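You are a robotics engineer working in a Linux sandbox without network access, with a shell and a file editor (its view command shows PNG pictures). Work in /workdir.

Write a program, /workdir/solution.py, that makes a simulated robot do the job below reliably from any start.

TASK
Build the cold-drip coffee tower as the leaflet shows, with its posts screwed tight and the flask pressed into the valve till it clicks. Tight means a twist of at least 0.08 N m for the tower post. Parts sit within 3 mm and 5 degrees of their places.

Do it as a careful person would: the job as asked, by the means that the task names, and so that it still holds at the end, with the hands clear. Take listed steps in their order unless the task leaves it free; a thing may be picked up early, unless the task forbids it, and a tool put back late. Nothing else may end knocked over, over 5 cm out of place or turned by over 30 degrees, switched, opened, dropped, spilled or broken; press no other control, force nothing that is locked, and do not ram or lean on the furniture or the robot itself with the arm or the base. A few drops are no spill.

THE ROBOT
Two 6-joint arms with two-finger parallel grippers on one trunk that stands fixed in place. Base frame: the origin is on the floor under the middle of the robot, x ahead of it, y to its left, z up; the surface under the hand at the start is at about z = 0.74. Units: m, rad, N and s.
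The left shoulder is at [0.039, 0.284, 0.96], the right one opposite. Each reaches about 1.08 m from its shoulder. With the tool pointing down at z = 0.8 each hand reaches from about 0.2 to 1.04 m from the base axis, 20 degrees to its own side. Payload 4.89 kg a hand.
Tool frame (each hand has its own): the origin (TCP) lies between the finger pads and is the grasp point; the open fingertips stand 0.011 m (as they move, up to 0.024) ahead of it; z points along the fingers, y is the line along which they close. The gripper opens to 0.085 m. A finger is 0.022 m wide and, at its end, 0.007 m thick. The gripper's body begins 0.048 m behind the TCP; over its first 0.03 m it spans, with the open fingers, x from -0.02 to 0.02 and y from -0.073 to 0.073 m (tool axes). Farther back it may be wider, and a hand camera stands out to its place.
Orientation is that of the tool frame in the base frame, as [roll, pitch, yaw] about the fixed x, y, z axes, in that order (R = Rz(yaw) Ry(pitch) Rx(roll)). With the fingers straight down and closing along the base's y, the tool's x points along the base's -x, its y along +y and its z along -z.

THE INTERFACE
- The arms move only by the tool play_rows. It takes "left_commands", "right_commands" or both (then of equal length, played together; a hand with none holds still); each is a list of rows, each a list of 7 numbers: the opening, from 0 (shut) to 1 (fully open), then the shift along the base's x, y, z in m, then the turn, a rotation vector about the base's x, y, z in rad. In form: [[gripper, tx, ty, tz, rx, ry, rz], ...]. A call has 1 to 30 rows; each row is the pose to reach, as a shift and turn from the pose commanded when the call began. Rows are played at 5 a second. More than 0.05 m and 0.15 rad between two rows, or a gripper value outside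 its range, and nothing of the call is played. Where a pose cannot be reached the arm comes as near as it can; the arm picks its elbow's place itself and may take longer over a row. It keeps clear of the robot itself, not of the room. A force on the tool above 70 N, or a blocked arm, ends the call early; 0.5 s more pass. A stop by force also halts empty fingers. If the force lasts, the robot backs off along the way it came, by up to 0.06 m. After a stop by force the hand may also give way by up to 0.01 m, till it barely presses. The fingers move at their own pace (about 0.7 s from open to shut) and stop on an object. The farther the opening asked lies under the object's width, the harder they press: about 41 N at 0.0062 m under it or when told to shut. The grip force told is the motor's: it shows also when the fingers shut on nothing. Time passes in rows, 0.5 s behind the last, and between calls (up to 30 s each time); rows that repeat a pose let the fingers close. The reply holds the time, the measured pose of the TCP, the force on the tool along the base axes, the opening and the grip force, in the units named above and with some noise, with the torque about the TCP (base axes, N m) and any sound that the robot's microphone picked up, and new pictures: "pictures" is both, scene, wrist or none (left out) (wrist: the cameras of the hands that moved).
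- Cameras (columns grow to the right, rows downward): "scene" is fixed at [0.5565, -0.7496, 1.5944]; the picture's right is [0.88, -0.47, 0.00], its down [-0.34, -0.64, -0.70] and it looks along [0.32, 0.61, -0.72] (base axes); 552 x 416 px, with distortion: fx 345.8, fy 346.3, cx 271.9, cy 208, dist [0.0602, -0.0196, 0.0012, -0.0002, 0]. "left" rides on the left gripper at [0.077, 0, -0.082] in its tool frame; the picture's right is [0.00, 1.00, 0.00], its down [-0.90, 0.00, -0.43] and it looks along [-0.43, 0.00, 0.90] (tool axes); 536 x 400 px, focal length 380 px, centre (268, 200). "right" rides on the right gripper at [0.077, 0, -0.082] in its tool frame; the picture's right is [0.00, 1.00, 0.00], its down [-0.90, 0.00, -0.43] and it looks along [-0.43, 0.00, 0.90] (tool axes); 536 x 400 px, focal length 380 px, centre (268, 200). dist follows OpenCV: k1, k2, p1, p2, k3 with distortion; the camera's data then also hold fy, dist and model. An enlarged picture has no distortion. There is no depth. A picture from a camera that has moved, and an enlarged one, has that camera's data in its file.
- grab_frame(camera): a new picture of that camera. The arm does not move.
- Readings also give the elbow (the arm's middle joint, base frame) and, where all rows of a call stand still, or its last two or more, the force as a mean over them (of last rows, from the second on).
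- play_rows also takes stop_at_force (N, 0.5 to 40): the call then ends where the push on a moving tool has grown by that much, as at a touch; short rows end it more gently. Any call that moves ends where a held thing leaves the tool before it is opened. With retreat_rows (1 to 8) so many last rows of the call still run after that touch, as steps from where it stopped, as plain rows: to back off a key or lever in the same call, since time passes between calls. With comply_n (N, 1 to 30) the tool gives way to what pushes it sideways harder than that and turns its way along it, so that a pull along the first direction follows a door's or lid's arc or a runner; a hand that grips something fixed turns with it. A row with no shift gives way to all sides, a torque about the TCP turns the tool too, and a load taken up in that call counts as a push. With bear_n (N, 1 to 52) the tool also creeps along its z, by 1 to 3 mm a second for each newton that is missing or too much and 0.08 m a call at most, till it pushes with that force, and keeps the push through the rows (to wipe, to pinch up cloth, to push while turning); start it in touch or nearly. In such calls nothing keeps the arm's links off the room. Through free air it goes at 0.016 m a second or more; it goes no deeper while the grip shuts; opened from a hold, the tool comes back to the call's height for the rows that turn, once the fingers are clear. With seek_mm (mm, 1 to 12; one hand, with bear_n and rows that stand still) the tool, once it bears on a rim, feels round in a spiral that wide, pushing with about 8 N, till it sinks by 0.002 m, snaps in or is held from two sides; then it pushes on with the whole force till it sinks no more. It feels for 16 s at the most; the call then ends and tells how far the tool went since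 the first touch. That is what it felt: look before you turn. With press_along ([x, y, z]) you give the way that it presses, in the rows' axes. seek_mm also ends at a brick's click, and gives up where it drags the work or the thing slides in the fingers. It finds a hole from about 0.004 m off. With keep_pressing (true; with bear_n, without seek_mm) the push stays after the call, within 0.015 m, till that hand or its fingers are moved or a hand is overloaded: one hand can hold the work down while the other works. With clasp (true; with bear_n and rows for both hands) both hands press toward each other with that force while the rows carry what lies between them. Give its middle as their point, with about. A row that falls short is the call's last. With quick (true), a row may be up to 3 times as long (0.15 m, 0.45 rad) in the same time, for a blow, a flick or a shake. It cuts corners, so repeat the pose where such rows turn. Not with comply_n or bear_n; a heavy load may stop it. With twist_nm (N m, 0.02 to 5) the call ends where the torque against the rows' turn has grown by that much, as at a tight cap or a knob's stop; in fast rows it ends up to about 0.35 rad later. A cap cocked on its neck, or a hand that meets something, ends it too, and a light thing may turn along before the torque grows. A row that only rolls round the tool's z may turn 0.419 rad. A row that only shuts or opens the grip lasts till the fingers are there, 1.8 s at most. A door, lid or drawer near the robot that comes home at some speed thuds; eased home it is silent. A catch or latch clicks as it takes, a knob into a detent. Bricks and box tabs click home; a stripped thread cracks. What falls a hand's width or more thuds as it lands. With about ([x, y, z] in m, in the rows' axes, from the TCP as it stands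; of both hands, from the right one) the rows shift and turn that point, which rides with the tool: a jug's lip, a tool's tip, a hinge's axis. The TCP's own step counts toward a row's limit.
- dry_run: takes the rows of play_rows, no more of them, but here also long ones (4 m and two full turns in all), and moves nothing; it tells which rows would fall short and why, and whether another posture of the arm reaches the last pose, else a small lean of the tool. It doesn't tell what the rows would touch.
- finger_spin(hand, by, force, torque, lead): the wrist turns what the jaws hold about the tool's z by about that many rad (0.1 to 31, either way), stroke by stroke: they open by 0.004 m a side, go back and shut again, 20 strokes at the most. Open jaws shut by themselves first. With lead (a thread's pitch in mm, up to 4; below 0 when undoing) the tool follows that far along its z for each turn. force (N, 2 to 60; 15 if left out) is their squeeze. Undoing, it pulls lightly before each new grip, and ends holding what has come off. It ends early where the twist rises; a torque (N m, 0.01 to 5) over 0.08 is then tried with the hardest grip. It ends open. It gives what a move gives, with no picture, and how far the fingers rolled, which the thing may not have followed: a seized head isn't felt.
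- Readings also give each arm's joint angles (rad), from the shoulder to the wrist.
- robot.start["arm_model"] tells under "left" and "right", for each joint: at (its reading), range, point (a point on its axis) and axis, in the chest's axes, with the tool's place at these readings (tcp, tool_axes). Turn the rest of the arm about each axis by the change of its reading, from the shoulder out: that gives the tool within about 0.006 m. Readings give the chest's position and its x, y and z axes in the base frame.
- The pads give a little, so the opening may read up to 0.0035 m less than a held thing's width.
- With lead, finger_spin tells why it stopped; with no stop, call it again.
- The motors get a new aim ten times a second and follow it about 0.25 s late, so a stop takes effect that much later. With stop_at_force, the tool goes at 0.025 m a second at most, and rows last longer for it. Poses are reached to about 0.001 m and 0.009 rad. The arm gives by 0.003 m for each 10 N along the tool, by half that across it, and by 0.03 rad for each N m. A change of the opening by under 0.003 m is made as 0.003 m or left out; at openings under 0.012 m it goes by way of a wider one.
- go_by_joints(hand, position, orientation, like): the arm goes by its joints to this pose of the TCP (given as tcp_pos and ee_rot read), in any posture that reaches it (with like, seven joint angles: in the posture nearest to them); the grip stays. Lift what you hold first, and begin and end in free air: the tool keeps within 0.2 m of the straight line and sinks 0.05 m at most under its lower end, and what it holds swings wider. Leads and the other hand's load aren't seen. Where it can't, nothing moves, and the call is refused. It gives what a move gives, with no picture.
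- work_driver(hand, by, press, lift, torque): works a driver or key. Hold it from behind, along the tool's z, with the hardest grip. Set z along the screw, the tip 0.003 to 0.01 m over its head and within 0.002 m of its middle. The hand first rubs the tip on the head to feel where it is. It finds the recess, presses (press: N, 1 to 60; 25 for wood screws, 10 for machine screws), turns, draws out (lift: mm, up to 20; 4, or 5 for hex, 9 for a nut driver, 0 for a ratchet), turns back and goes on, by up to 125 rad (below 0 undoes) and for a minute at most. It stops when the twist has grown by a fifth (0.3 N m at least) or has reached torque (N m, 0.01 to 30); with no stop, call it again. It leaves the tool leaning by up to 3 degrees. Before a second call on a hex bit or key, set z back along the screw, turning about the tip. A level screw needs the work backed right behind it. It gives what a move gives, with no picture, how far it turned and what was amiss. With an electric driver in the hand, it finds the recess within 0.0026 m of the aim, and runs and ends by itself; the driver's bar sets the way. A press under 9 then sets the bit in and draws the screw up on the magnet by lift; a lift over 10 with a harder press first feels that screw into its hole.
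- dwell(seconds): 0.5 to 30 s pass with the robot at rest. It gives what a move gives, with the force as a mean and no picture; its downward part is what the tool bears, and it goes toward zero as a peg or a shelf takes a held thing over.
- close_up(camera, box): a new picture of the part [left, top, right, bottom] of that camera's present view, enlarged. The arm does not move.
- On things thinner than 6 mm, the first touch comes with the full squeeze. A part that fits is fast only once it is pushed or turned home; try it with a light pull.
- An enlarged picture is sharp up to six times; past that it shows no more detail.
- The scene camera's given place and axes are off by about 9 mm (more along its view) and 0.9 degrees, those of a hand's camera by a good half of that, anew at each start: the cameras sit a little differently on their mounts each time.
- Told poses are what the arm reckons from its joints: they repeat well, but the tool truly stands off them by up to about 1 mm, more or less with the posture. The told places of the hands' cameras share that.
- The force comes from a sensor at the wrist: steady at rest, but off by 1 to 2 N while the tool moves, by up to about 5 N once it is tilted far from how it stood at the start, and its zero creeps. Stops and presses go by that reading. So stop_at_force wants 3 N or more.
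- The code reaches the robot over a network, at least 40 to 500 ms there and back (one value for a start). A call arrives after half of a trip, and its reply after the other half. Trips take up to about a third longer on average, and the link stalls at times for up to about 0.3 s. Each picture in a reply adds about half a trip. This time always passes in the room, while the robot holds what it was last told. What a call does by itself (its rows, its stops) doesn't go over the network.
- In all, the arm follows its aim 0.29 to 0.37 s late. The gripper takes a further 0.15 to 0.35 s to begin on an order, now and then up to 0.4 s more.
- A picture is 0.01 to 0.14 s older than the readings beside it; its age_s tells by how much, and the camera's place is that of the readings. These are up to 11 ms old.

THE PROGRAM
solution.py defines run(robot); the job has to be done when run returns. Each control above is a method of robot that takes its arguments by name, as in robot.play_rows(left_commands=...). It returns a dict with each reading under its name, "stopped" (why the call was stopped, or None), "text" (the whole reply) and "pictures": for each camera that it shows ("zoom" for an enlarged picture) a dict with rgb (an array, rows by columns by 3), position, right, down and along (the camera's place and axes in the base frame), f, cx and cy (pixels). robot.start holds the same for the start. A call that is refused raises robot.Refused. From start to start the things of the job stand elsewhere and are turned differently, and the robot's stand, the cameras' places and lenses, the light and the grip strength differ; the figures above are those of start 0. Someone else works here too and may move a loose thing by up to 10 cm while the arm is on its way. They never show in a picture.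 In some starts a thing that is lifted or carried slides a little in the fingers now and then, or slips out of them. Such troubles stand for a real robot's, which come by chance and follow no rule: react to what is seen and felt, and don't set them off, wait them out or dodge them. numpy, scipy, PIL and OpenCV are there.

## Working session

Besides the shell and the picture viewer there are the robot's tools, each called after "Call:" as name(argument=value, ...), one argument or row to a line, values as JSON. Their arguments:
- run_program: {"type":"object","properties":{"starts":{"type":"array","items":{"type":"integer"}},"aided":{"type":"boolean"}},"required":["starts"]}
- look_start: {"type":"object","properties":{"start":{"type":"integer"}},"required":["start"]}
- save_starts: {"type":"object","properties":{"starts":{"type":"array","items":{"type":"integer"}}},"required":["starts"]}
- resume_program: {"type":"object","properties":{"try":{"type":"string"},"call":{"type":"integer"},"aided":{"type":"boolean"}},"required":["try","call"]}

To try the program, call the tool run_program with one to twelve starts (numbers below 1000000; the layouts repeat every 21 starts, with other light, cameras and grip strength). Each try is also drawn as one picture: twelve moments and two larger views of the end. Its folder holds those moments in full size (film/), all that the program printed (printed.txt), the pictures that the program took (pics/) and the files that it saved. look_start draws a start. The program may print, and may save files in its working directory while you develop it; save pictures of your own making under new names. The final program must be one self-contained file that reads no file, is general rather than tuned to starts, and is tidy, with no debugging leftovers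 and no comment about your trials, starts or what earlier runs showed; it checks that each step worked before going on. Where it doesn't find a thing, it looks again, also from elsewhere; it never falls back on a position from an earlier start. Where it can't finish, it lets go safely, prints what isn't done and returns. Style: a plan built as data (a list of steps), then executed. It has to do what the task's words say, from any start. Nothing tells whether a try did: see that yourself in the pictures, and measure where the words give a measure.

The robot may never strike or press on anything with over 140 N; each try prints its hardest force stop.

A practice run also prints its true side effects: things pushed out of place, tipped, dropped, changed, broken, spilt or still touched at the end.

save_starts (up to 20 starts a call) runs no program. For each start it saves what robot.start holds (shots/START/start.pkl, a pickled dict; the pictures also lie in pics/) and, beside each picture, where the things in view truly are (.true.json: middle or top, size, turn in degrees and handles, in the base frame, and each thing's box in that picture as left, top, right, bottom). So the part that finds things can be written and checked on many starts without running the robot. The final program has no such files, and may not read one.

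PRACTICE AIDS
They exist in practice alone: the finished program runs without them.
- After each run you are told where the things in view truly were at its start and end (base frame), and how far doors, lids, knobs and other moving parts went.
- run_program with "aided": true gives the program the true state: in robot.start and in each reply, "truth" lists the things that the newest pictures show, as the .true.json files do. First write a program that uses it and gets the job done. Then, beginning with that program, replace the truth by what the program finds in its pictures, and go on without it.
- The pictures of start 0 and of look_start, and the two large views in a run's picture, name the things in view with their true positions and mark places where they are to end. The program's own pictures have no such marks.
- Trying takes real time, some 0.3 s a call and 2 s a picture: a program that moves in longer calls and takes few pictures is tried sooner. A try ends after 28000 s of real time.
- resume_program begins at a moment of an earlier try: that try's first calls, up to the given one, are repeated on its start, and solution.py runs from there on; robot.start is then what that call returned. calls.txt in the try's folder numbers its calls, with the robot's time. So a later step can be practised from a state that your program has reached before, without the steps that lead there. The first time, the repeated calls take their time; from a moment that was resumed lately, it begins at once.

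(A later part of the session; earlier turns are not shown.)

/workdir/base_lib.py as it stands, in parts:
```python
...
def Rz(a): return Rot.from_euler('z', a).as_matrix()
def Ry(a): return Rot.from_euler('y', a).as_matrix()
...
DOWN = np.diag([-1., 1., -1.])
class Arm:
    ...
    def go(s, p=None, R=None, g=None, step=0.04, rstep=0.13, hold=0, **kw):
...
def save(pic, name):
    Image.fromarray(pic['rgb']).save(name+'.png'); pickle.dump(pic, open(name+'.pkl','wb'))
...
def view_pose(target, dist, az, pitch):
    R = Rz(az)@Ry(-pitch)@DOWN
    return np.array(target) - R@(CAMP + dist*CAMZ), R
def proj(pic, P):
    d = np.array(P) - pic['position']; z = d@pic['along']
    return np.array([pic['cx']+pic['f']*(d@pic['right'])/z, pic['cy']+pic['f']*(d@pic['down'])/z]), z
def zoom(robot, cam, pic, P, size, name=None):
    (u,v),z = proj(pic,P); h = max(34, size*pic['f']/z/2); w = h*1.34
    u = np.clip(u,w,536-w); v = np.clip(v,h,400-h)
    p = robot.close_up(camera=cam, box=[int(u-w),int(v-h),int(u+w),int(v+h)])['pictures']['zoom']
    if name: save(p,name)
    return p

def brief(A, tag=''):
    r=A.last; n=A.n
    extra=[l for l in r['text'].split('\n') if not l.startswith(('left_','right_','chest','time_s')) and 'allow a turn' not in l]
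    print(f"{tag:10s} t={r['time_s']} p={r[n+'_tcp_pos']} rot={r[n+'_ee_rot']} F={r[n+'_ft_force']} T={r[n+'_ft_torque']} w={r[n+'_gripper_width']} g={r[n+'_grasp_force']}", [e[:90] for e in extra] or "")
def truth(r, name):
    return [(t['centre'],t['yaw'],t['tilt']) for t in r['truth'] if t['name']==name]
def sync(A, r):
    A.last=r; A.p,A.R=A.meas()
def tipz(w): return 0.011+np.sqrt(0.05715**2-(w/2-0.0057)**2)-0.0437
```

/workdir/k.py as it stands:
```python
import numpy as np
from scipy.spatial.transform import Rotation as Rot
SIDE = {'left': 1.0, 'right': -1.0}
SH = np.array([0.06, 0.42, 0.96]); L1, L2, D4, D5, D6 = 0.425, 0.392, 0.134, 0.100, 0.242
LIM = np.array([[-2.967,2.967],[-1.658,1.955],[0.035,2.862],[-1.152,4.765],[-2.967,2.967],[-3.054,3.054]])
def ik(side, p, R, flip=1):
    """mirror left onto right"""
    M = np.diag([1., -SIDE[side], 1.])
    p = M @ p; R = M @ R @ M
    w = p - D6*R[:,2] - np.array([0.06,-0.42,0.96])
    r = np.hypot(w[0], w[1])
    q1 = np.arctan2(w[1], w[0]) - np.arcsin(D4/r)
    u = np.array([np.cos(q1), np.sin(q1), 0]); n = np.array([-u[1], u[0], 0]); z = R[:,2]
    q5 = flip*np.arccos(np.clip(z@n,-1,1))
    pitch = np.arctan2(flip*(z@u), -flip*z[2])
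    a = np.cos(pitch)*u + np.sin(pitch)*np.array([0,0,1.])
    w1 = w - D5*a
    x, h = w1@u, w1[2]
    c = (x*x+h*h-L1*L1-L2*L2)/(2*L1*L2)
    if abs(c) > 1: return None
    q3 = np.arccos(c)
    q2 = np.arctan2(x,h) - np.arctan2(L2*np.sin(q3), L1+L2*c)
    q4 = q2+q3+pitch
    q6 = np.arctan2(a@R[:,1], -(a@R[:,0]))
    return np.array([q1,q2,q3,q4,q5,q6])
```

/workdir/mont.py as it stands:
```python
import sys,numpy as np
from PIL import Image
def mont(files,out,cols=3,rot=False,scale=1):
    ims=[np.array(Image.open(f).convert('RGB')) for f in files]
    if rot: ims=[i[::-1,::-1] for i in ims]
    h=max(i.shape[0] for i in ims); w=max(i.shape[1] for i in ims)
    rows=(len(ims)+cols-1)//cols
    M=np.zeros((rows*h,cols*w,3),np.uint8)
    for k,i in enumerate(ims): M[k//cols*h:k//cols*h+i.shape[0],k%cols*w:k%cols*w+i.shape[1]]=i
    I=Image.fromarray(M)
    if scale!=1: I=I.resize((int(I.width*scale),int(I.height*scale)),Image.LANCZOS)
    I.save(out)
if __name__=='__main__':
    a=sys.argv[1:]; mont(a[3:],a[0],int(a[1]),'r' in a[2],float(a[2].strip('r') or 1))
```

```bash
cd /workdir
mkdir -p src; cat > vis0.py <<'E'
import numpy as np, cv2
from scipy.spatial.transform import Rotation as Rot
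from scipy.optimize import least_squares
from scipy.ndimage import map_coordinates, gaussian_filter1d
def turn(v): return Rot.from_rotvec(v).as_matrix()
class View:
    def __init__(s, pic, fix=np.zeros(6)):
        s.pic = pic; s.rgb = pic['rgb']; s.f, s.c = pic['f'], np.array([pic['cx'], pic['cy']])
        u, _, vt = np.linalg.svd(np.array([pic['right'], pic['down'], pic['along']]).T)
        s.C0, s.p0 = u @ vt, np.array(pic['position'], float)
        s.log = np.log(cv2.GaussianBlur(s.rgb.astype(np.float32), (0, 0), 0.8) + 12)
        s.mount(fix)
    def mount(s, fix):
        s.C, s.p = s.C0 @ turn(fix[3:]), s.p0 + s.C0 @ fix[:3]
    def project(s, P):
        d = (np.asarray(P) - s.p) @ s.C
        return s.f * d[..., :2] / d[..., 2:] + s.c - 0.5
    def ray(s, uv):
        d = (np.asarray(uv, float) + 0.5 - s.c) / s.f
        return np.concatenate([d, np.ones(d.shape[:-1] + (1,))], -1) @ s.C.T
    def on_level(s, uv, z):
        d = s.ray(uv); return s.p + d * ((z - s.p[2]) / d[..., 2:])
def ring(r, z, n=96, at=(0, 0)):
    a = np.arange(n) * 2 * np.pi / n
    return np.c_[at[0] + r * np.cos(a), at[1] + r * np.sin(a), np.full(n, z)]
def hull_outline(view, L, R, p, n=90):
    uv = view.project(L @ R.T + p)
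    i = cv2.convexHull(uv.astype(np.float32), returnPoints=False)[:, 0]
    j = np.roll(i, -1); e = uv[j] - uv[i]; ln = np.linalg.norm(e, axis=1); s = np.r_[0, np.cumsum(ln)]
    t = (np.arange(n) + .5) / n * s[-1]; k = np.searchsorted(s, t) - 1; w = ((t - s[k]) / ln[k])[:, None]
    return L[i[k]] * (1 - w) + L[j[k]] * w, np.c_[e[k, 1], -e[k, 0]] / ln[k, None], uv[i]
def edges(view, tint, uv, nrm, reach):
    F = view.log @ np.array(tint, np.float32)
    t = np.arange(-reach - 2, reach + 2.01, 0.5); tan = nrm[:, ::-1] * [1, -1]
    pts = uv[:, None, None] + t[None, :, None, None] * nrm[:, None, None] + np.array([-1.5, 0, 1.5])[None, None, :, None] * tan[:, None, None]
    prof = map_coordinates(F, [pts[..., 1], pts[..., 0]], order=1, mode='nearest').mean(2)
    g = -gaussian_filter1d(prof, 1.5, axis=1, order=1) * 2
    k = np.argmax(g[:, 4:-4], 1) + 4; i = np.arange(len(k))
    a, b, c = g[i, k - 1], g[i, k], g[i, k + 1]
    off = t[k] + 0.5 * np.clip((a - c) / (2 * (a - 2 * b + c) - 1e-9), -1, 1)
    q = uv + off[:, None] * nrm
    return q, b, (q > 2).all(1) & (q[:, 0] < F.shape[1] - 3) & (q[:, 1] < F.shape[0] - 3) & (b >= a) & (b >= c)
E
cat > t.py <<'E'
from vis0 import *
import pickle
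from PIL import Image
d='runs/005_start0/'
names=['weighted_tower_base_t0','weighted_tower_base_t1','weighted_tower_base_t2','weighted_tower_base_s']
V=[View(pickle.load(open(d+n+'.pkl','rb'))) for n in names]
L=np.vstack([ring(.096,.001),ring(.096,.0225),ring(.0945,.024)])
x=np.r_[np.zeros(6),.758,.097]
for reach in [25,10,4,3]:
    obs=[]
    for v in V:
        v.mount(x[:6]); p=np.r_[x[6:8],.74]
        P,n,_=hull_outline(v,L,np.eye(3),p); q,g,ok=edges(v,[0,-1,0],v.project(P+p),n,reach); ok&=g>.04
        obs.append((v,P[ok],n[ok],q[ok]))
    def res(x):
        r=[]
        for v,P,n,q in obs:
            v.mount(x[:6]); r.append(((v.project(P+np.r_[x[6:8],.74])-q)*n).sum(1))
        return np.r_[np.concatenate(r),x[:3]/.005*.3,x[3:6]/.009*.3]
    s=least_squares(res,x,loss='soft_l1',f_scale=.4,x_scale=.001); x=s.x; print((x*1e3).round(2),np.median(abs(s.fun)))
out=[]
for v,P,n,q in obs:
    v.mount(x[:6]); im=v.rgb.copy()
    F=cv2.GaussianBlur(v.log[...,0],(0,0),2)
    for a in np.radians([-2,118,238]):
        u=v.project([x[6]+.072*np.cos(a),x[7]+.072*np.sin(a),.764]); i,j=int(u[1]),int(u[0])
        if not(15<i<385 and 15<j<520): continue
        w=v.log[i-15:i+16,j-15:j+16,0]; m=w<np.median(w)-.3; yy,xx=np.nonzero(m)
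        H=v.on_level(np.c_[xx+j-15,yy+i-15],.764); c=H.mean(0)[:2]-x[6:8]; print(np.hypot(*c).round(4),np.degrees(np.arctan2(c[1],c[0])).round(1),(H[:,:2].std(0)*4).round(4))
    for u in q: cv2.circle(im,tuple(np.round(u).astype(int)),1,(0,255,0),-1)
    for u in v.project(ring(.038,.764,48,x[6:8])): cv2.circle(im,tuple(np.round(u).astype(int)),0,(255,255,0),-1)
    out.append(im)
Image.fromarray(np.hstack([out[1],out[3]])).save('v/a.png')
np.save('fixL0.npy',x[:6])
E
python3 t.py
```

```text
[ 6.7000e-01 -9.1700e+00  2.1400e+00 -2.0990e+01 -2.8800e+00  2.9900e+00
  7.5633e+02  9.7370e+01] 0.2797861680911189
[  1.05  -9.18   2.19 -21.01  -4.05   3.53 756.33  97.37] 0.26319643416062155
[  1.07  -9.18   2.2  -21.    -4.13   3.8  756.33  97.37] 0.25705792330886046
[  1.45  -9.39   2.24 -21.65  -5.32   4.41 756.32  97.38] 0.26205466679586514
0.0734 -2.3 [0.0091 0.0091]
0.0739 118.8 [0.0088 0.009 ]
0.0745 -122.4 [0.0098 0.0093]
0.0736 -2.7 [0.0091 0.0092]
0.0737 118.5 [0.009 0.009]
0.0746 -121.7 [0.0097 0.0095]
0.0736 -1.6 [0.0092 0.0092]
0.0743 117.9 [0.009  0.0093]
0.0741 -122.1 [0.0096 0.0096]
0.0739 -2.6 [0.0082 0.0085]
0.075 120.8 [0.0074 0.0087]
0.0752 -124.9 [0.0079 0.0085]
```

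View /workdir/v/a.png

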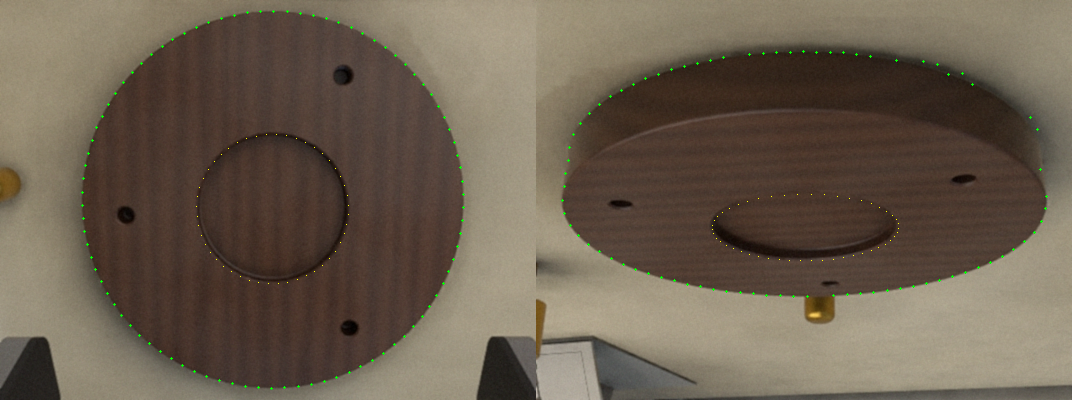

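```bash
cd /workdir; cat > exp1.py <<'E'
def run(robot):
    R = Arm(robot,'right'); L = Arm(robot,'left')
    def posts():
        r=robot.grab_frame(camera='scene'); print(truth(r,'tower post'),truth(r,'weighted tower base'))
    H=np.array([0.758,0.097,0])+0.074*np.array([np.cos(np.radians(238)),np.sin(np.radians(238)),0])
    p,Q=view_pose(H+[0,0,0.775],0.30,0.9,0.55); R.go([p[0],p[1],1.05],Q); R.go(p,Q)
    def look(name):
        pic=robot.grab_frame(camera='right')['pictures']['right']; save(pic,name+'w'); zoom(robot,'right',pic,H+[0,0,0.775],0.05,name)
    P=np.array([0.855,0.282,0]); Q=Rz(1.2)@DOWN
    L.go([0.75,0.25,1.09],Q,g=0.03/0.085); L.go(P+[0,0,1.09]); L.go(P+[0,0,1.018],step=0.01,hold=2); brief(L,'at')
    L.go(g=0,hold=6,pictures='wrist'); brief(L,'grip'); save(L.last['pictures']['left'],'held0')
    L.go(L.p+[0,0,0.06],step=0.01,hold=2); brief(L,'lift'); sync(L,robot.dwell(seconds=1)); brief(L,'dwell')
    L.go([0.78,0.2,L.p[2]],DOWN); L.go([H[0],H[1],L.p[2]]); L.go([H[0],H[1],1.018+0.018+0.008],hold=3,pictures='wrist'); save(L.last['pictures']['left'],'held1'); look('a'); posts()
    L.go(L.p-[0,0,0.03],step=0.002,stop_at_force=4); brief(L,'touch'); look('b')
    sync(L,L.go(hold=3,bear_n=8,seek_mm=5)); brief(L,'seek'); print(L.last['text'][-400:]); look('c'); posts()
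    sync(L,robot.finger_spin(hand='left',by=3,force=25,torque=0.15,lead=1.25)); brief(L,'spin'); print(L.last['text'][-400:]); look('d'); posts()
    for k in range(3):
        sync(L,robot.finger_spin(hand='left',by=20,force=25,torque=0.15,lead=1.25)); brief(L,'spin'); print(L.last['text'][-400:]); look(f'e{k}'); posts()
    L.go(g=0.5,hold=4); L.go(L.p+[0,0,0.06]); posts()
E
cat base_lib.py k.py exp1.py > solution.py
```

```text
(no output)
```

Call:
run_program(
  starts=[0],
  aided=true,
)

```text
start 0: the program ran to its end; ended at 175 s after 40 calls; force stops 0; side effects: none; picture: runs/011_start0/film.png
truly, at the start (base frame, m): weighted tower base middle [0.758, 0.097, 0.752], turned -92.0 degrees; brass finial middle [0.671, -0.321, 0.751], turned -32.0 degrees; brass finial middle [0.794, -0.136, 0.751], turned 18.0 degrees; brass finial middle [0.901, 0.076, 0.751], turned 0.0 degrees; large cup holder middle [0.686, 0.316, 0.747], turned 14.0 degrees; small cup holder middle [0.775, 0.583, 0.747], turned -3.0 degrees; glass carafe middle [0.679, -0.085, 0.79], turned -2.0 degrees; china funnel middle [0.641, -0.194, 0.751], turned 35.0 degrees; grounds cup middle [0.87, -0.302, 0.789], turned 173.0 degrees; drip spreader middle [0.74, -0.367, 0.762], turned -170.0 degrees; drip valve middle [0.83, -0.08, 0.766], turned 63.0 degrees; flask lid middle [0.827, -0.201, 0.75], turned 26.0 degrees; tower post middle [0.893, 0.385, 0.894], turned -110.0 degrees; tower post middle [0.874, 0.334, 0.894], turned -110.0 degrees; tower post middle [0.855, 0.282, 0.894], turned -110.0 degrees; water flask middle [0.571, -0.354, 0.781], turned -107.0 degrees
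truly, at the end (base frame, m): weighted tower base middle [0.754, 0.086, 0.752], turned -93.0 degrees; brass finial middle [0.671, -0.321, 0.751], turned -32.0 degrees; brass finial middle [0.794, -0.136, 0.751], turned 18.0 degrees; brass finial middle [0.901, 0.076, 0.751], turned 0.0 degrees; large cup holder middle [0.686, 0.316, 0.747], turned 14.0 degrees; small cup holder middle [0.775, 0.583, 0.747], turned -3.0 degrees; glass carafe middle [0.679, -0.085, 0.79], turned -2.0 degrees; china funnel middle [0.641, -0.194, 0.751], turned 35.0 degrees; grounds cup middle [0.87, -0.302, 0.789], turned 173.0 degrees; drip spreader middle [0.74, -0.367, 0.762], turned -170.0 degrees; drip valve middle [0.83, -0.08, 0.766], turned 63.0 degrees; flask lid middle [0.827, -0.201, 0.75], turned 26.0 degrees; tower post middle [0.893, 0.385, 0.894], turned -110.0 degrees; tower post middle [0.874, 0.334, 0.894], turned -110.0 degrees; tower post middle [0.714, 0.024, 0.905], turned 180.0 degrees; water flask middle [0.571, -0.354, 0.781], turned -107.0 degrees
7, 0.752], -92.0, 0)]
spin       t=144.6 p=[0.714, 0.0247, 1.0285] rot=[-3.136, 0.023, -2.244] F=[0.8, 0.4, 0.0] T=[-0.04, 0.13, 0.01] w=0.0199 g=0.0 ['fingers rolled: 15.499', 'strokes: 9', 'stopped: the twist at the wrist rose to the torque asked for']
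45, 0.18]
right_ft_torque: [-0.04, 0.03, 0.02]
right_gripper_width: 0.0853
right_grasp_force: 0.0
right_joint angles: [0.213, 0.401, 0.0, 1.962, 2.805, 1.234, -0.609]
right_elbow: [0.2211, -0.3783, 1.3509]
chest position: [0.0, -0.0, 0.9599]
chest axes: [[1.0, 0.0, 0.0], [0.0, 1.0, 0.0], [0.0, 0.0, 1.0]]
fingers rolled: 15.499
strokes: 9
stopped: the twist at the wrist rose to the torque asked for
[([0.893, 0.385, 0.894], -110.0, 0), ([0.874, 0.334, 0.894], -110.0, 0), ([0.714, 0.024, 0.905], 180.0, 0)] [([0.754, 0.086, 0.752], -93.0, 0)]
spin       t=158.0 p=[0.7142, 0.0247, 1.0286] rot=[-3.139, 0.023, -2.248] F=[0.6, 0.8, -0.1] T=[-0.11, 0.09, 0.01] w=0.0208 g=0.1 ['fingers rolled: 0.0', 'strokes: 2', 'stopped: the twist at the wrist rose to the torque asked for']
 0.43, 0.16]
right_ft_torque: [-0.06, 0.04, 0.02]
right_gripper_width: 0.0853
right_grasp_force: 0.0
right_joint angles: [0.213, 0.401, 0.0, 1.962, 2.805, 1.234, -0.609]
right_elbow: [0.2211, -0.3783, 1.3509]
chest position: [0.0, -0.0, 0.9599]
chest axes: [[1.0, 0.0, 0.0], [0.0, 1.0, 0.0], [0.0, 0.0, 1.0]]
fingers rolled: 0.0
strokes: 2
stopped: the twist at the wrist rose to the torque asked for
[([0.893, 0.385, 0.894], -110.0, 0), ([0.874, 0.334, 0.894], -110.0, 0), ([0.714, 0.024, 0.905], 180.0, 0)] [([0.754, 0.086, 0.752], -93.0, 0)]
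spin       t=171.1 p=[0.7144, 0.0248, 1.0286] rot=[-3.142, 0.023, -2.269] F=[1.1, 0.4, -0.3] T=[-0.05, 0.16, 0.03] w=0.0199 g=0.0 ['fingers rolled: 0.017', 'strokes: 2', 'stopped: the twist at the wrist rose to the torque asked for']
.44, 0.14]
right_ft_torque: [-0.04, 0.07, 0.04]
right_gripper_width: 0.0853
right_grasp_force: 0.2
right_joint angles: [0.213, 0.401, 0.0, 1.962, 2.805, 1.234, -0.609]
right_elbow: [0.2211, -0.3783, 1.3509]
chest position: [0.0, -0.0, 0.9599]
chest axes: [[1.0, 0.0, 0.0], [0.0, 1.0, 0.0], [0.0, 0.0, 1.0]]
fingers rolled: 0.017
strokes: 2
stopped: the twist at the wrist rose to the torque asked for
[([0.893, 0.385, 0.894], -110.0, 0), ([0.874, 0.334, 0.894], -110.0, 0), ([0.714, 0.024, 0.905], 180.0, 0)] [([0.754, 0.086, 0.752], -93.0, 0)]
[([0.893, 0.385, 0.894], -110.0, 0), ([0.874, 0.334, 0.894], -110.0, 0), ([0.714, 0.024, 0.905], 180.0, 0)] [([0.754, 0.086, 0.752], -93.0, 0)]
```

```bash
cd /workdir; d=$(ls -d runs/* | tail -1); grep -v '^right_\|^chest\|^left_' $d/printed.txt | cut -c1-330; python3 mont.py v/a.png 4 r0.75 $d/{held0,held1,a,b,c,d,e0,e2}.png
```

```text
at         t=10.9 p=[0.8548, 0.2821, 1.018] rot=[-3.141, 0.0, -1.943] F=[0.7, 0.0, 0.4] T=[-0.01, 0.1, 0.01] w=0.03 g=0.2 
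grip       t=13.6 p=[0.8548, 0.2821, 1.0181] rot=[-3.141, 0.0, -1.943] F=[0.7, 0.1, 0.2] T=[-0.03, 0.08, 0.01] w=0.0128 g=41.0 
lift       t=16.3 p=[0.855, 0.2817, 1.0777] rot=[-3.141, -0.002, -1.943] F=[-0.5, 0.5, -2.0] T=[-0.09, -0.07, -0.01] w=0.0128 g=41.1 
dwell      t=17.9 p=[0.855, 0.2817, 1.0779] rot=[-3.141, -0.002, -1.943] F=[-0.6, 0.3, -2.5] T=[-0.05, -0.07, -0.01] w=0.0128 g=40.6 
[([0.893, 0.385, 0.894], -110.0, 0), ([0.874, 0.334, 0.894], -110.0, 0), ([0.719, 0.034, 0.92], -179.0, 0)] [([0.758, 0.097, 0.752], -92.0, 0)]
touch      t=27.3 p=[0.7187, 0.0336, 1.032] rot=[3.141, 0.003, -3.14] F=[0.0, 0.0, -0.4] T=[-0.06, 0.02, 0.01] w=0.0128 g=41.1 ['stopped in row 10 (left hand): the force on the tool changed by as much as was asked; the ']
seek       t=45.2 p=[0.7164, 0.0259, 1.0325] rot=[-3.138, 0.003, -3.115] F=[-2.7, -4.5, 5.6] T=[-0.14, 0.14, -0.02] w=0.0128 g=40.6 ['the left tool went since the first touch: [-0.0024, -0.0079, 0.0006]']
r_width: 0.0853
left joints allow a turn about the tool's z of: [3.316, -2.618]
the left tool went since the first touch: [-0.0024, -0.0079, 0.0006]
[([0.893, 0.385, 0.894], -110.0, 0), ([0.874, 0.334, 0.894], -110.0, 0), ([0.716, 0.025, 0.909], -177.0, 0)] [([0.755, 0.087, 0.752], -92.0, 0)]
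spin       t=63.0 p=[0.7158, 0.0238, 1.0309] rot=[3.138, 0.005, 2.26] F=[0.5, 0.1, -0.4] T=[-0.03, 0.08, -0.01] w=0.0199 g=0.1 ['fingers rolled: 3.002', 'strokes: 3']

fingers rolled: 3.002
strokes: 3
[([0.893, 0.385, 0.894], -110.0, 0), ([0.874, 0.334, 0.894], -110.0, 0), ([0.716, 0.024, 0.908], 11.0, 0)] [([0.755, 0.087, 0.752], -92.0, 0)]
spin       t=144.6 p=[0.714, 0.0247, 1.0285] rot=[-3.136, 0.023, -2.244] F=[0.8, 0.4, 0.0] T=[-0.04, 0.13, 0.01] w=0.0199 g=0.0 ['fingers rolled: 15.499', 'strokes: 9', 'stopped: the twist at the wrist rose to the torque asked for']
45, 0.18]
fingers rolled: 15.499
strokes: 9
stopped: the twist at the wrist rose to the torque asked for
[([0.893, 0.385, 0.894], -110.0, 0), ([0.874, 0.334, 0.894], -110.0, 0), ([0.714, 0.024, 0.905], 180.0, 0)] [([0.754, 0.086, 0.752], -93.0, 0)]
spin       t=158.0 p=[0.7142, 0.0247, 1.0286] rot=[-3.139, 0.023, -2.248] F=[0.6, 0.8, -0.1] T=[-0.11, 0.09, 0.01] w=0.0208 g=0.1 ['fingers rolled: 0.0', 'strokes: 2', 'stopped: the twist at the wrist rose to the torque asked for']
 0.43, 0.16]
fingers rolled: 0.0
strokes: 2
stopped: the twist at the wrist rose to the torque asked for
[([0.893, 0.385, 0.894], -110.0, 0), ([0.874, 0.334, 0.894], -110.0, 0), ([0.714, 0.024, 0.905], 180.0, 0)] [([0.754, 0.086, 0.752], -93.0, 0)]
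spin       t=171.1 p=[0.7144, 0.0248, 1.0286] rot=[-3.142, 0.023, -2.269] F=[1.1, 0.4, -0.3] T=[-0.05, 0.16, 0.03] w=0.0199 g=0.0 ['fingers rolled: 0.017', 'strokes: 2', 'stopped: the twist at the wrist rose to the torque asked for']
.44, 0.14]
fingers rolled: 0.017
strokes: 2
stopped: the twist at the wrist rose to the torque asked for
[([0.893, 0.385, 0.894], -110.0, 0), ([0.874, 0.334, 0.894], -110.0, 0), ([0.714, 0.024, 0.905], 180.0, 0)] [([0.754, 0.086, 0.752], -93.0, 0)]
[([0.893, 0.385, 0.894], -110.0, 0), ([0.874, 0.334, 0.894], -110.0, 0), ([0.714, 0.024, 0.905], 180.0, 0)] [([0.754, 0.086, 0.752], -93.0, 0)]
```

View /workdir/v/a.png

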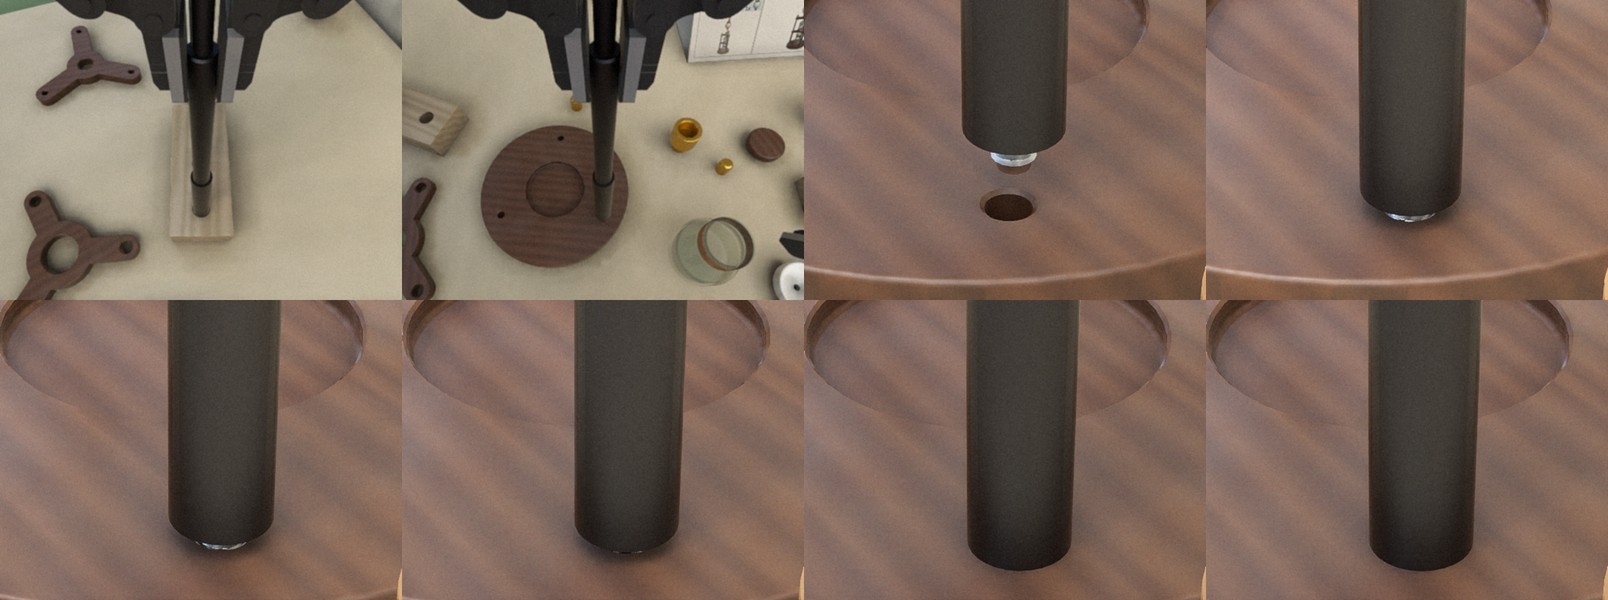

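```bash
cd /workdir
cat > exp1.py <<'E'
def run(robot):
    R = Arm(robot,'right'); L = Arm(robot,'left')
    first = abs(robot.start['pictures']['scene']['position'][0]-0.5565)<1e-3
    def posts():
        r=robot.grab_frame(camera='scene'); print(truth(r,'tower post'),truth(r,'weighted tower base')); return truth(r,'weighted tower base')[0]
    R.go([0.5,-0.4,1.1])
    B,yaw,_=posts()
    for k,(P,a) in enumerate([([0.855,0.282,0],90),([0.874,0.334,0],330),([0.893,0.385,0],210)]):
        P=np.array(P); H=np.array([B[0],B[1],0])+0.074*np.array([np.cos(np.radians(yaw+a)),np.sin(np.radians(yaw+a)),0])
        Q=Rz(-0.35)@Ry(-0.42)@DOWN
        L.go([0.75,0.3,1.10],Q,g=0.024/0.085); L.go(P+[0,0,1.09]); L.go(P+[0,0,1.040]-0.004*np.array([np.cos(-.35),np.sin(-.35),0]),step=0.01,hold=2); brief(L,'at')
        off=L.p-P; off[2]=0
        L.go(g=0,hold=6,pictures='wrist'); brief(L,'grip'); save(L.last['pictures']['left'],f'held{k}')
        L.go(L.p+[0,0,0.055],step=0.01,hold=2); brief(L,'lift')
        L.go(L.p+[-0.08,0,0],step=0.025); L.go(H+off+[0,0,L.p[2]],step=0.025); L.go(H+off+[0,0,1.040+0.018+0.004],hold=3); posts()
        L.go(L.p-[0,0,0.02],step=0.002,stop_at_force=4); brief(L,'touch')
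        if not first:
            L.go(H+Rz(0.6)@off+[0,0,L.p[2]],Rz(-0.6)@Q,rstep=0.08); brief(L,'turned')
        L.go(g=0.02/0.085,hold=8); brief(L,'open'); posts()
        L.go(L.p+[0,0,0.04]); robot.dwell(seconds=2); posts()
        L.go(H+[0,0,1.09],Rz(2.4)@DOWN,g=0.03/0.085); L.go(H+[0,0,1.034],step=0.01)
        for s in range(6):
            L.go(g=0.006/0.085,hold=4); brief(L,'shut')
            rows=[[L.g,0,0,-0.00125*0.4*(i+1)/6.283,0,0,-0.4*(i+1)] for i in range(12)]
            # rotation vectors are kept under pi by two calls
            for half in range(2):
                r=robot.play_rows(left_commands=rows[:6],twist_nm=0.12); L.last=r; brief(L,'twist')
                if r['stopped']: sync(L,r); break
                L.p=L.p+rows[5][1:4]; L.R=Rz(-2.4)@L.R
            if r['stopped']: break
            L.go(g=0.022/0.085,hold=3)
            for half in range(2): L.go(R=Rz(2.4)@L.R,rstep=0.41)
        posts()
        sync(L,robot.finger_spin(hand='left',by=3,force=25,torque=0.15,lead=1.25)); brief(L,'spin')
        L.go(g=0.03/0.085,hold=3); L.go(L.p+[0,0,0.06]); B,yaw,_=posts()
        for k in range(3): L.go(R=Rz(-L.last['left_joint angles'][6]/(3-k)*-1*-1)@L.R,rstep=0.41) if False else None
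        robot.go_by_joints(hand='left',position=[0.7,0.25,1.12],orientation=[np.pi,0,np.pi],like=[0.155,0.316,0,1.497,1.812,1.571,0.155]); sync(L,robot.dwell(seconds=0.5))
E
cat base_lib.py k.py exp1.py > solution.py
```

```text
(no output)
```

Call:
run_program(
  starts=[0,21],
  aided=true,
)

```text
start 0: the program ran to its end; ended at 307 s after 152 calls; force stops 0; side effects: none; picture: runs/012_start0/film.png
truly, at the start (base frame, m): weighted tower base middle [0.758, 0.097, 0.752], turned -92.0 degrees; brass finial middle [0.671, -0.321, 0.751], turned -32.0 degrees; brass finial middle [0.794, -0.136, 0.751], turned 18.0 degrees; brass finial middle [0.901, 0.076, 0.751], turned 0.0 degrees; large cup holder middle [0.686, 0.316, 0.747], turned 14.0 degrees; small cup holder middle [0.775, 0.583, 0.747], turned -3.0 degrees; glass carafe middle [0.679, -0.085, 0.79], turned -2.0 degrees; china funnel middle [0.641, -0.194, 0.751], turned 35.0 degrees; grounds cup middle [0.87, -0.302, 0.789], turned 173.0 degrees; drip spreader middle [0.74, -0.367, 0.762], turned -170.0 degrees; drip valve middle [0.83, -0.08, 0.766], turned 63.0 degrees; flask lid middle [0.827, -0.201, 0.75], turned 26.0 degrees; tower post middle [0.893, 0.385, 0.894], turned -110.0 degrees; tower post middle [0.874, 0.334, 0.894], turned -110.0 degrees; tower post middle [0.855, 0.282, 0.894], turned -110.0 degrees; water flask middle [0.571, -0.354, 0.781], turned -107.0 degrees
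truly, at the end (base frame, m): weighted tower base middle [0.759, 0.098, 0.752], turned -93.0 degrees; brass finial middle [0.671, -0.321, 0.751], turned -32.0 degrees; brass finial middle [0.794, -0.136, 0.751], turned 18.0 degrees; brass finial middle [0.901, 0.076, 0.751], turned 0.0 degrees; large cup holder middle [0.686, 0.316, 0.747], turned 14.0 degrees; small cup holder middle [0.775, 0.583, 0.747], turned -3.0 degrees; glass carafe middle [0.678, -0.088, 0.79], turned -2.0 degrees; china funnel middle [0.641, -0.194, 0.751], turned 35.0 degrees; grounds cup middle [0.87, -0.302, 0.789], turned 173.0 degrees; drip spreader middle [0.74, -0.367, 0.762], turned -170.0 degrees; drip valve middle [0.83, -0.08, 0.766], turned 63.0 degrees; flask lid middle [0.827, -0.201, 0.75], turned 26.0 degrees; tower post middle [0.725, 0.164, 0.905], turned -110.0 degrees; tower post middle [0.746, -0.05, 0.765], turned -152.0 degrees; tower post middle [0.833, 0.095, 0.905], turned -111.0 degrees; water flask middle [0.571, -0.354, 0.781], turned -107.0 degrees
.6, -0.1] T=[0.19, -0.05, 0.1] w=0.0199 g=0.1 
[([0.726, 0.164, 0.908], -110.0, 0), ([0.746, -0.05, 0.765], -152.0, 98), ([0.833, 0.094, 0.905], -112.0, 0)] [([0.759, 0.098, 0.752], -93.0, 0)]
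[([0.726, 0.164, 0.908], -110.0, 0), ([0.746, -0.05, 0.765], -152.0, 98), ([0.833, 0.094, 0.905], -112.0, 0)] [([0.759, 0.098, 0.752], -93.0, 0)]
shut       t=246.4 p=[0.7257, 0.164, 1.034] rot=[3.14, -0.002, -0.747] F=[0.9, 1.6, 0.8] T=[0.01, 0.01, 0.02] w=0.0128 g=25.0 
twist      t=248.3 p=[0.7255, 0.1641, 1.0335] rot=[3.138, -0.003, -3.142] F=[0.4, 0.9, 0.5] T=[-0.11, 0.07, 0.03] w=0.0128 g=25.5 
twist      t=250.2 p=[0.7255, 0.1641, 1.033] rot=[-3.142, -0.002, 0.74] F=[1.9, 2.3, -0.1] T=[-0.01, 0.08, 0.04] w=0.0128 g=25.2 
shut       t=258.0 p=[0.7255, 0.1641, 1.0332] rot=[3.138, 0.002, -0.745] F=[1.6, 1.1, 0.3] T=[-0.03, 0.19, 0.01] w=0.0128 g=41.1 
twist      t=259.9 p=[0.7255, 0.1641, 1.0329] rot=[3.136, 0.002, 3.136] F=[0.7, 0.2, -0.1] T=[0.01, 0.13, 0.04] w=0.0128 g=40.4 
twist      t=261.8 p=[0.7255, 0.1642, 1.0324] rot=[3.14, 0.0, 0.74] F=[0.8, 1.4, 0.2] T=[-0.12, 0.12, 0.04] w=0.0128 g=40.9 
shut       t=269.6 p=[0.7253, 0.1637, 1.0325] rot=[-3.14, 0.0, -0.745] F=[1.4, 1.9, 0.0] T=[-0.05, 0.08, 0.02] w=0.0128 g=25.8 
twist      t=271.5 p=[0.7251, 0.164, 1.0319] rot=[3.141, -0.002, 3.136] F=[1.2, 1.4, 0.2] T=[-0.16, 0.2, 0.04] w=0.0128 g=25.7 
twist      t=273.4 p=[0.7254, 0.164, 1.0314] rot=[-3.141, -0.001, 0.74] F=[1.8, 1.9, 0.0] T=[0.06, 0.13, 0.04] w=0.0128 g=25.4 
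shut       t=281.4 p=[0.7253, 0.1642, 1.0315] rot=[3.137, 0.002, -0.74] F=[0.8, 1.0, 0.1] T=[-0.12, 0.12, 0.01] w=0.0128 g=41.2 
twist      t=283.3 p=[0.7253, 0.1641, 1.0311] rot=[3.136, 0.002, 3.138] F=[1.3, 0.3, -0.2] T=[-0.05, 0.21, 0.03] w=0.0128 g=40.2 
twist      t=285.2 p=[0.7252, 0.1642, 1.0308] rot=[3.14, 0.002, 1.122] F=[0.5, -0.1, 0.3] T=[0.04, 0.13, -0.03] w=0.0128 g=40.4 ['stopped in row 6 (left hand): the torque grew by the amount asked; the commanded pose is n']
[([0.725, 0.164, 0.905], -90.0, 0), ([0.746, -0.05, 0.765], -152.0, 98), ([0.833, 0.095, 0.905], -111.0, 0)] [([0.759, 0.098, 0.752], -93.0, 0)]
spin       t=299.0 p=[0.7254, 0.1643, 1.0308] rot=[3.142, 0.002, 0.601] F=[0.3, 0.3, -0.1] T=[-0.06, 0.06, 0.02] w=0.0199 g=0.0 ['fingers rolled: 0.157', 'strokes: 2', 'stopped: the twist at the wrist rose to the torque asked for']
[([0.725, 0.164, 0.905], -110.0, 0), ([0.746, -0.05, 0.765], -152.0, 98), ([0.833, 0.095, 0.905], -111.0, 0)] [([0.759, 0.098, 0.752], -93.0, 0)]

start 21: the program ran to its end; ended at 361 s after 167 calls; force stops 0; side effects: none; picture: runs/012_start21/film.png
truly, at the start (base frame, m): weighted tower base middle [0.758, 0.096, 0.752], turned -92.0 degrees; brass finial middle [0.671, -0.321, 0.751], turned -32.0 degrees; brass finial middle [0.793, -0.136, 0.751], turned 18.0 degrees; brass finial middle [0.901, 0.075, 0.751], turned 0.0 degrees; large cup holder middle [0.686, 0.316, 0.747], turned 14.0 degrees; small cup holder middle [0.775, 0.582, 0.747], turned -3.0 degrees; glass carafe middle [0.679, -0.086, 0.79], turned -2.0 degrees; china funnel middle [0.641, -0.194, 0.751], turned 35.0 degrees; grounds cup middle [0.87, -0.303, 0.789], turned 173.0 degrees; drip spreader middle [0.74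, -0.367, 0.762], turned -170.0 degrees; drip valve middle [0.83, -0.08, 0.766], turned 63.0 degrees; flask lid middle [0.827, -0.201, 0.75], turned 26.0 degrees; tower post middle [0.894, 0.385, 0.894], turned -110.0 degrees; tower post middle [0.874, 0.333, 0.894], turned -110.0 degrees; tower post middle [0.855, 0.282, 0.894], turned -110.0 degrees; water flask middle [0.571, -0.354, 0.781], turned -107.0 degrees
truly, at the end (base frame, m): weighted tower base middle [0.804, 0.066, 0.752], turned -81.0 degrees; brass finial middle [0.671, -0.321, 0.751], turned -32.0 degrees; brass finial middle [0.793, -0.136, 0.751], turned 18.0 degrees; brass finial middle [0.909, 0.076, 0.751], turned -5.0 degrees; large cup holder middle [0.686, 0.316, 0.747], turned 14.0 degrees; small cup holder middle [0.775, 0.582, 0.747], turned -3.0 degrees; glass carafe middle [0.679, -0.086, 0.79], turned -2.0 degrees; china funnel middle [0.641, -0.194, 0.751], turned 35.0 degrees; grounds cup middle [0.87, -0.303, 0.789], turned 173.0 degrees; drip spreader middle [0.74, -0.367, 0.762], turned -170.0 degrees; drip valve middle [0.83, -0.08, 0.766], turned 63.0 degrees; flask lid middle [0.827, -0.201, 0.75], turned 26.0 degrees; tower post middle [0.758, 0.124, 0.905], turned -109.0 degrees; tower post middle [0.777, -0.003, 0.905], turned -112.0 degrees; tower post middle [0.877, 0.077, 0.907], turned 7.0 degrees; water flask middle [0.571, -0.354, 0.781], turned -107.0 degrees
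g=32.8 ['left hand out of reach, approached as far as the arm can: row 1 (row 1: joint 6 at its end']
twist      t=286.9 p=[0.7551, 0.122, 1.0344] rot=[3.044, 0.049, -0.11] F=[0.5, 5.3, 0.0] T=[0.13, -0.1, 0.03] w=0.0144 g=32.6 ['left hand out of reach, approached as far as the arm can: row 1 (row 1: joint 6 at its end']
shut       t=295.9 p=[0.7551, 0.1212, 1.0342] rot=[3.051, 0.049, -1.592] F=[-2.9, 1.9, 0.2] T=[-0.08, -0.86, 0.01] w=0.0141 g=44.8 
twist      t=297.9 p=[0.7547, 0.1217, 1.0342] rot=[3.056, 0.052, 2.29] F=[-3.0, 4.2, 2.8] T=[-0.65, 0.39, -0.02] w=0.0141 g=44.9 
twist      t=300.1 p=[0.7548, 0.1219, 1.0327] rot=[3.058, 0.052, -0.112] F=[-3.3, 4.0, 1.1] T=[0.58, -0.24, 0.02] w=0.0141 g=45.0 
shut       t=308.5 p=[0.7555, 0.1209, 1.0332] rot=[3.046, 0.052, -1.59] F=[-0.1, 1.0, -0.1] T=[-0.1, -0.58, -0.01] w=0.0144 g=31.8 
twist      t=310.5 p=[0.7533, 0.1201, 1.0329] rot=[3.052, 0.054, 2.284] F=[-2.7, -1.4, 0.6] T=[-0.63, 0.3, -0.03] w=0.0141 g=31.6 
twist      t=312.5 p=[0.7541, 0.1225, 1.0325] rot=[3.053, 0.052, -0.113] F=[-2.7, 5.2, 0.5] T=[0.44, -0.1, 0.02] w=0.0141 g=32.7 
shut       t=321.1 p=[0.7555, 0.1209, 1.0324] rot=[3.051, 0.052, -1.597] F=[-1.3, 2.1, 0.0] T=[-0.23, -0.56, -0.01] w=0.0144 g=37.7 
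twist      t=323.5 p=[0.7544, 0.122, 1.0322] rot=[3.051, 0.056, 2.293] F=[-0.4, 3.1, 1.7] T=[-0.56, 0.49, -0.01] w=0.0141 g=37.4 
twist      t=325.5 p=[0.7539, 0.1209, 1.0316] rot=[3.053, 0.054, -0.11] F=[-4.6, 3.7, 1.3] T=[0.4, -0.11, 0.04] w=0.0141 g=37.7 
shut       t=333.9 p=[0.7553, 0.1208, 1.031] rot=[3.049, 0.052, -1.59] F=[-1.8, 2.1, -0.3] T=[-0.23, -0.63, 0.0] w=0.0144 g=33.3 
twist      t=336.4 p=[0.7532, 0.1198, 1.0307] rot=[3.053, 0.052, 2.285] F=[-1.9, -3.6, 0.3] T=[-0.59, 0.43, -0.03] w=0.0144 g=32.3 
twist      t=338.3 p=[0.7534, 0.1225, 1.0305] rot=[3.072, 0.047, 0.719] F=[0.3, -0.1, 1.5] T=[0.47, 0.2, -0.15] w=0.0137 g=32.6 ['stopped in row 6 (left hand): the torque grew by the amount asked; the commanded pose is n']
[([0.758, 0.124, 0.905], -108.0, 0), ([0.777, -0.003, 0.905], -112.0, 0), ([0.877, 0.077, 0.908], 7.0, 0)] [([0.804, 0.066, 0.752], -81.0, 0)]
spin       t=352.4 p=[0.7545, 0.1228, 1.0301] rot=[3.126, 0.047, 0.62] F=[-0.4, 2.0, 0.0] T=[-0.29, -0.06, 0.0] w=0.022 g=0.1 ['fingers rolled: 0.0', 'strokes: 2', 'stopped: the twist at the wrist rose to the torque asked for']
[([0.758, 0.124, 0.905], -109.0, 0), ([0.777, -0.003, 0.905], -112.0, 0), ([0.877, 0.077, 0.907], 7.0, 0)] [([0.804, 0.066, 0.752], -81.0, 0)]
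```

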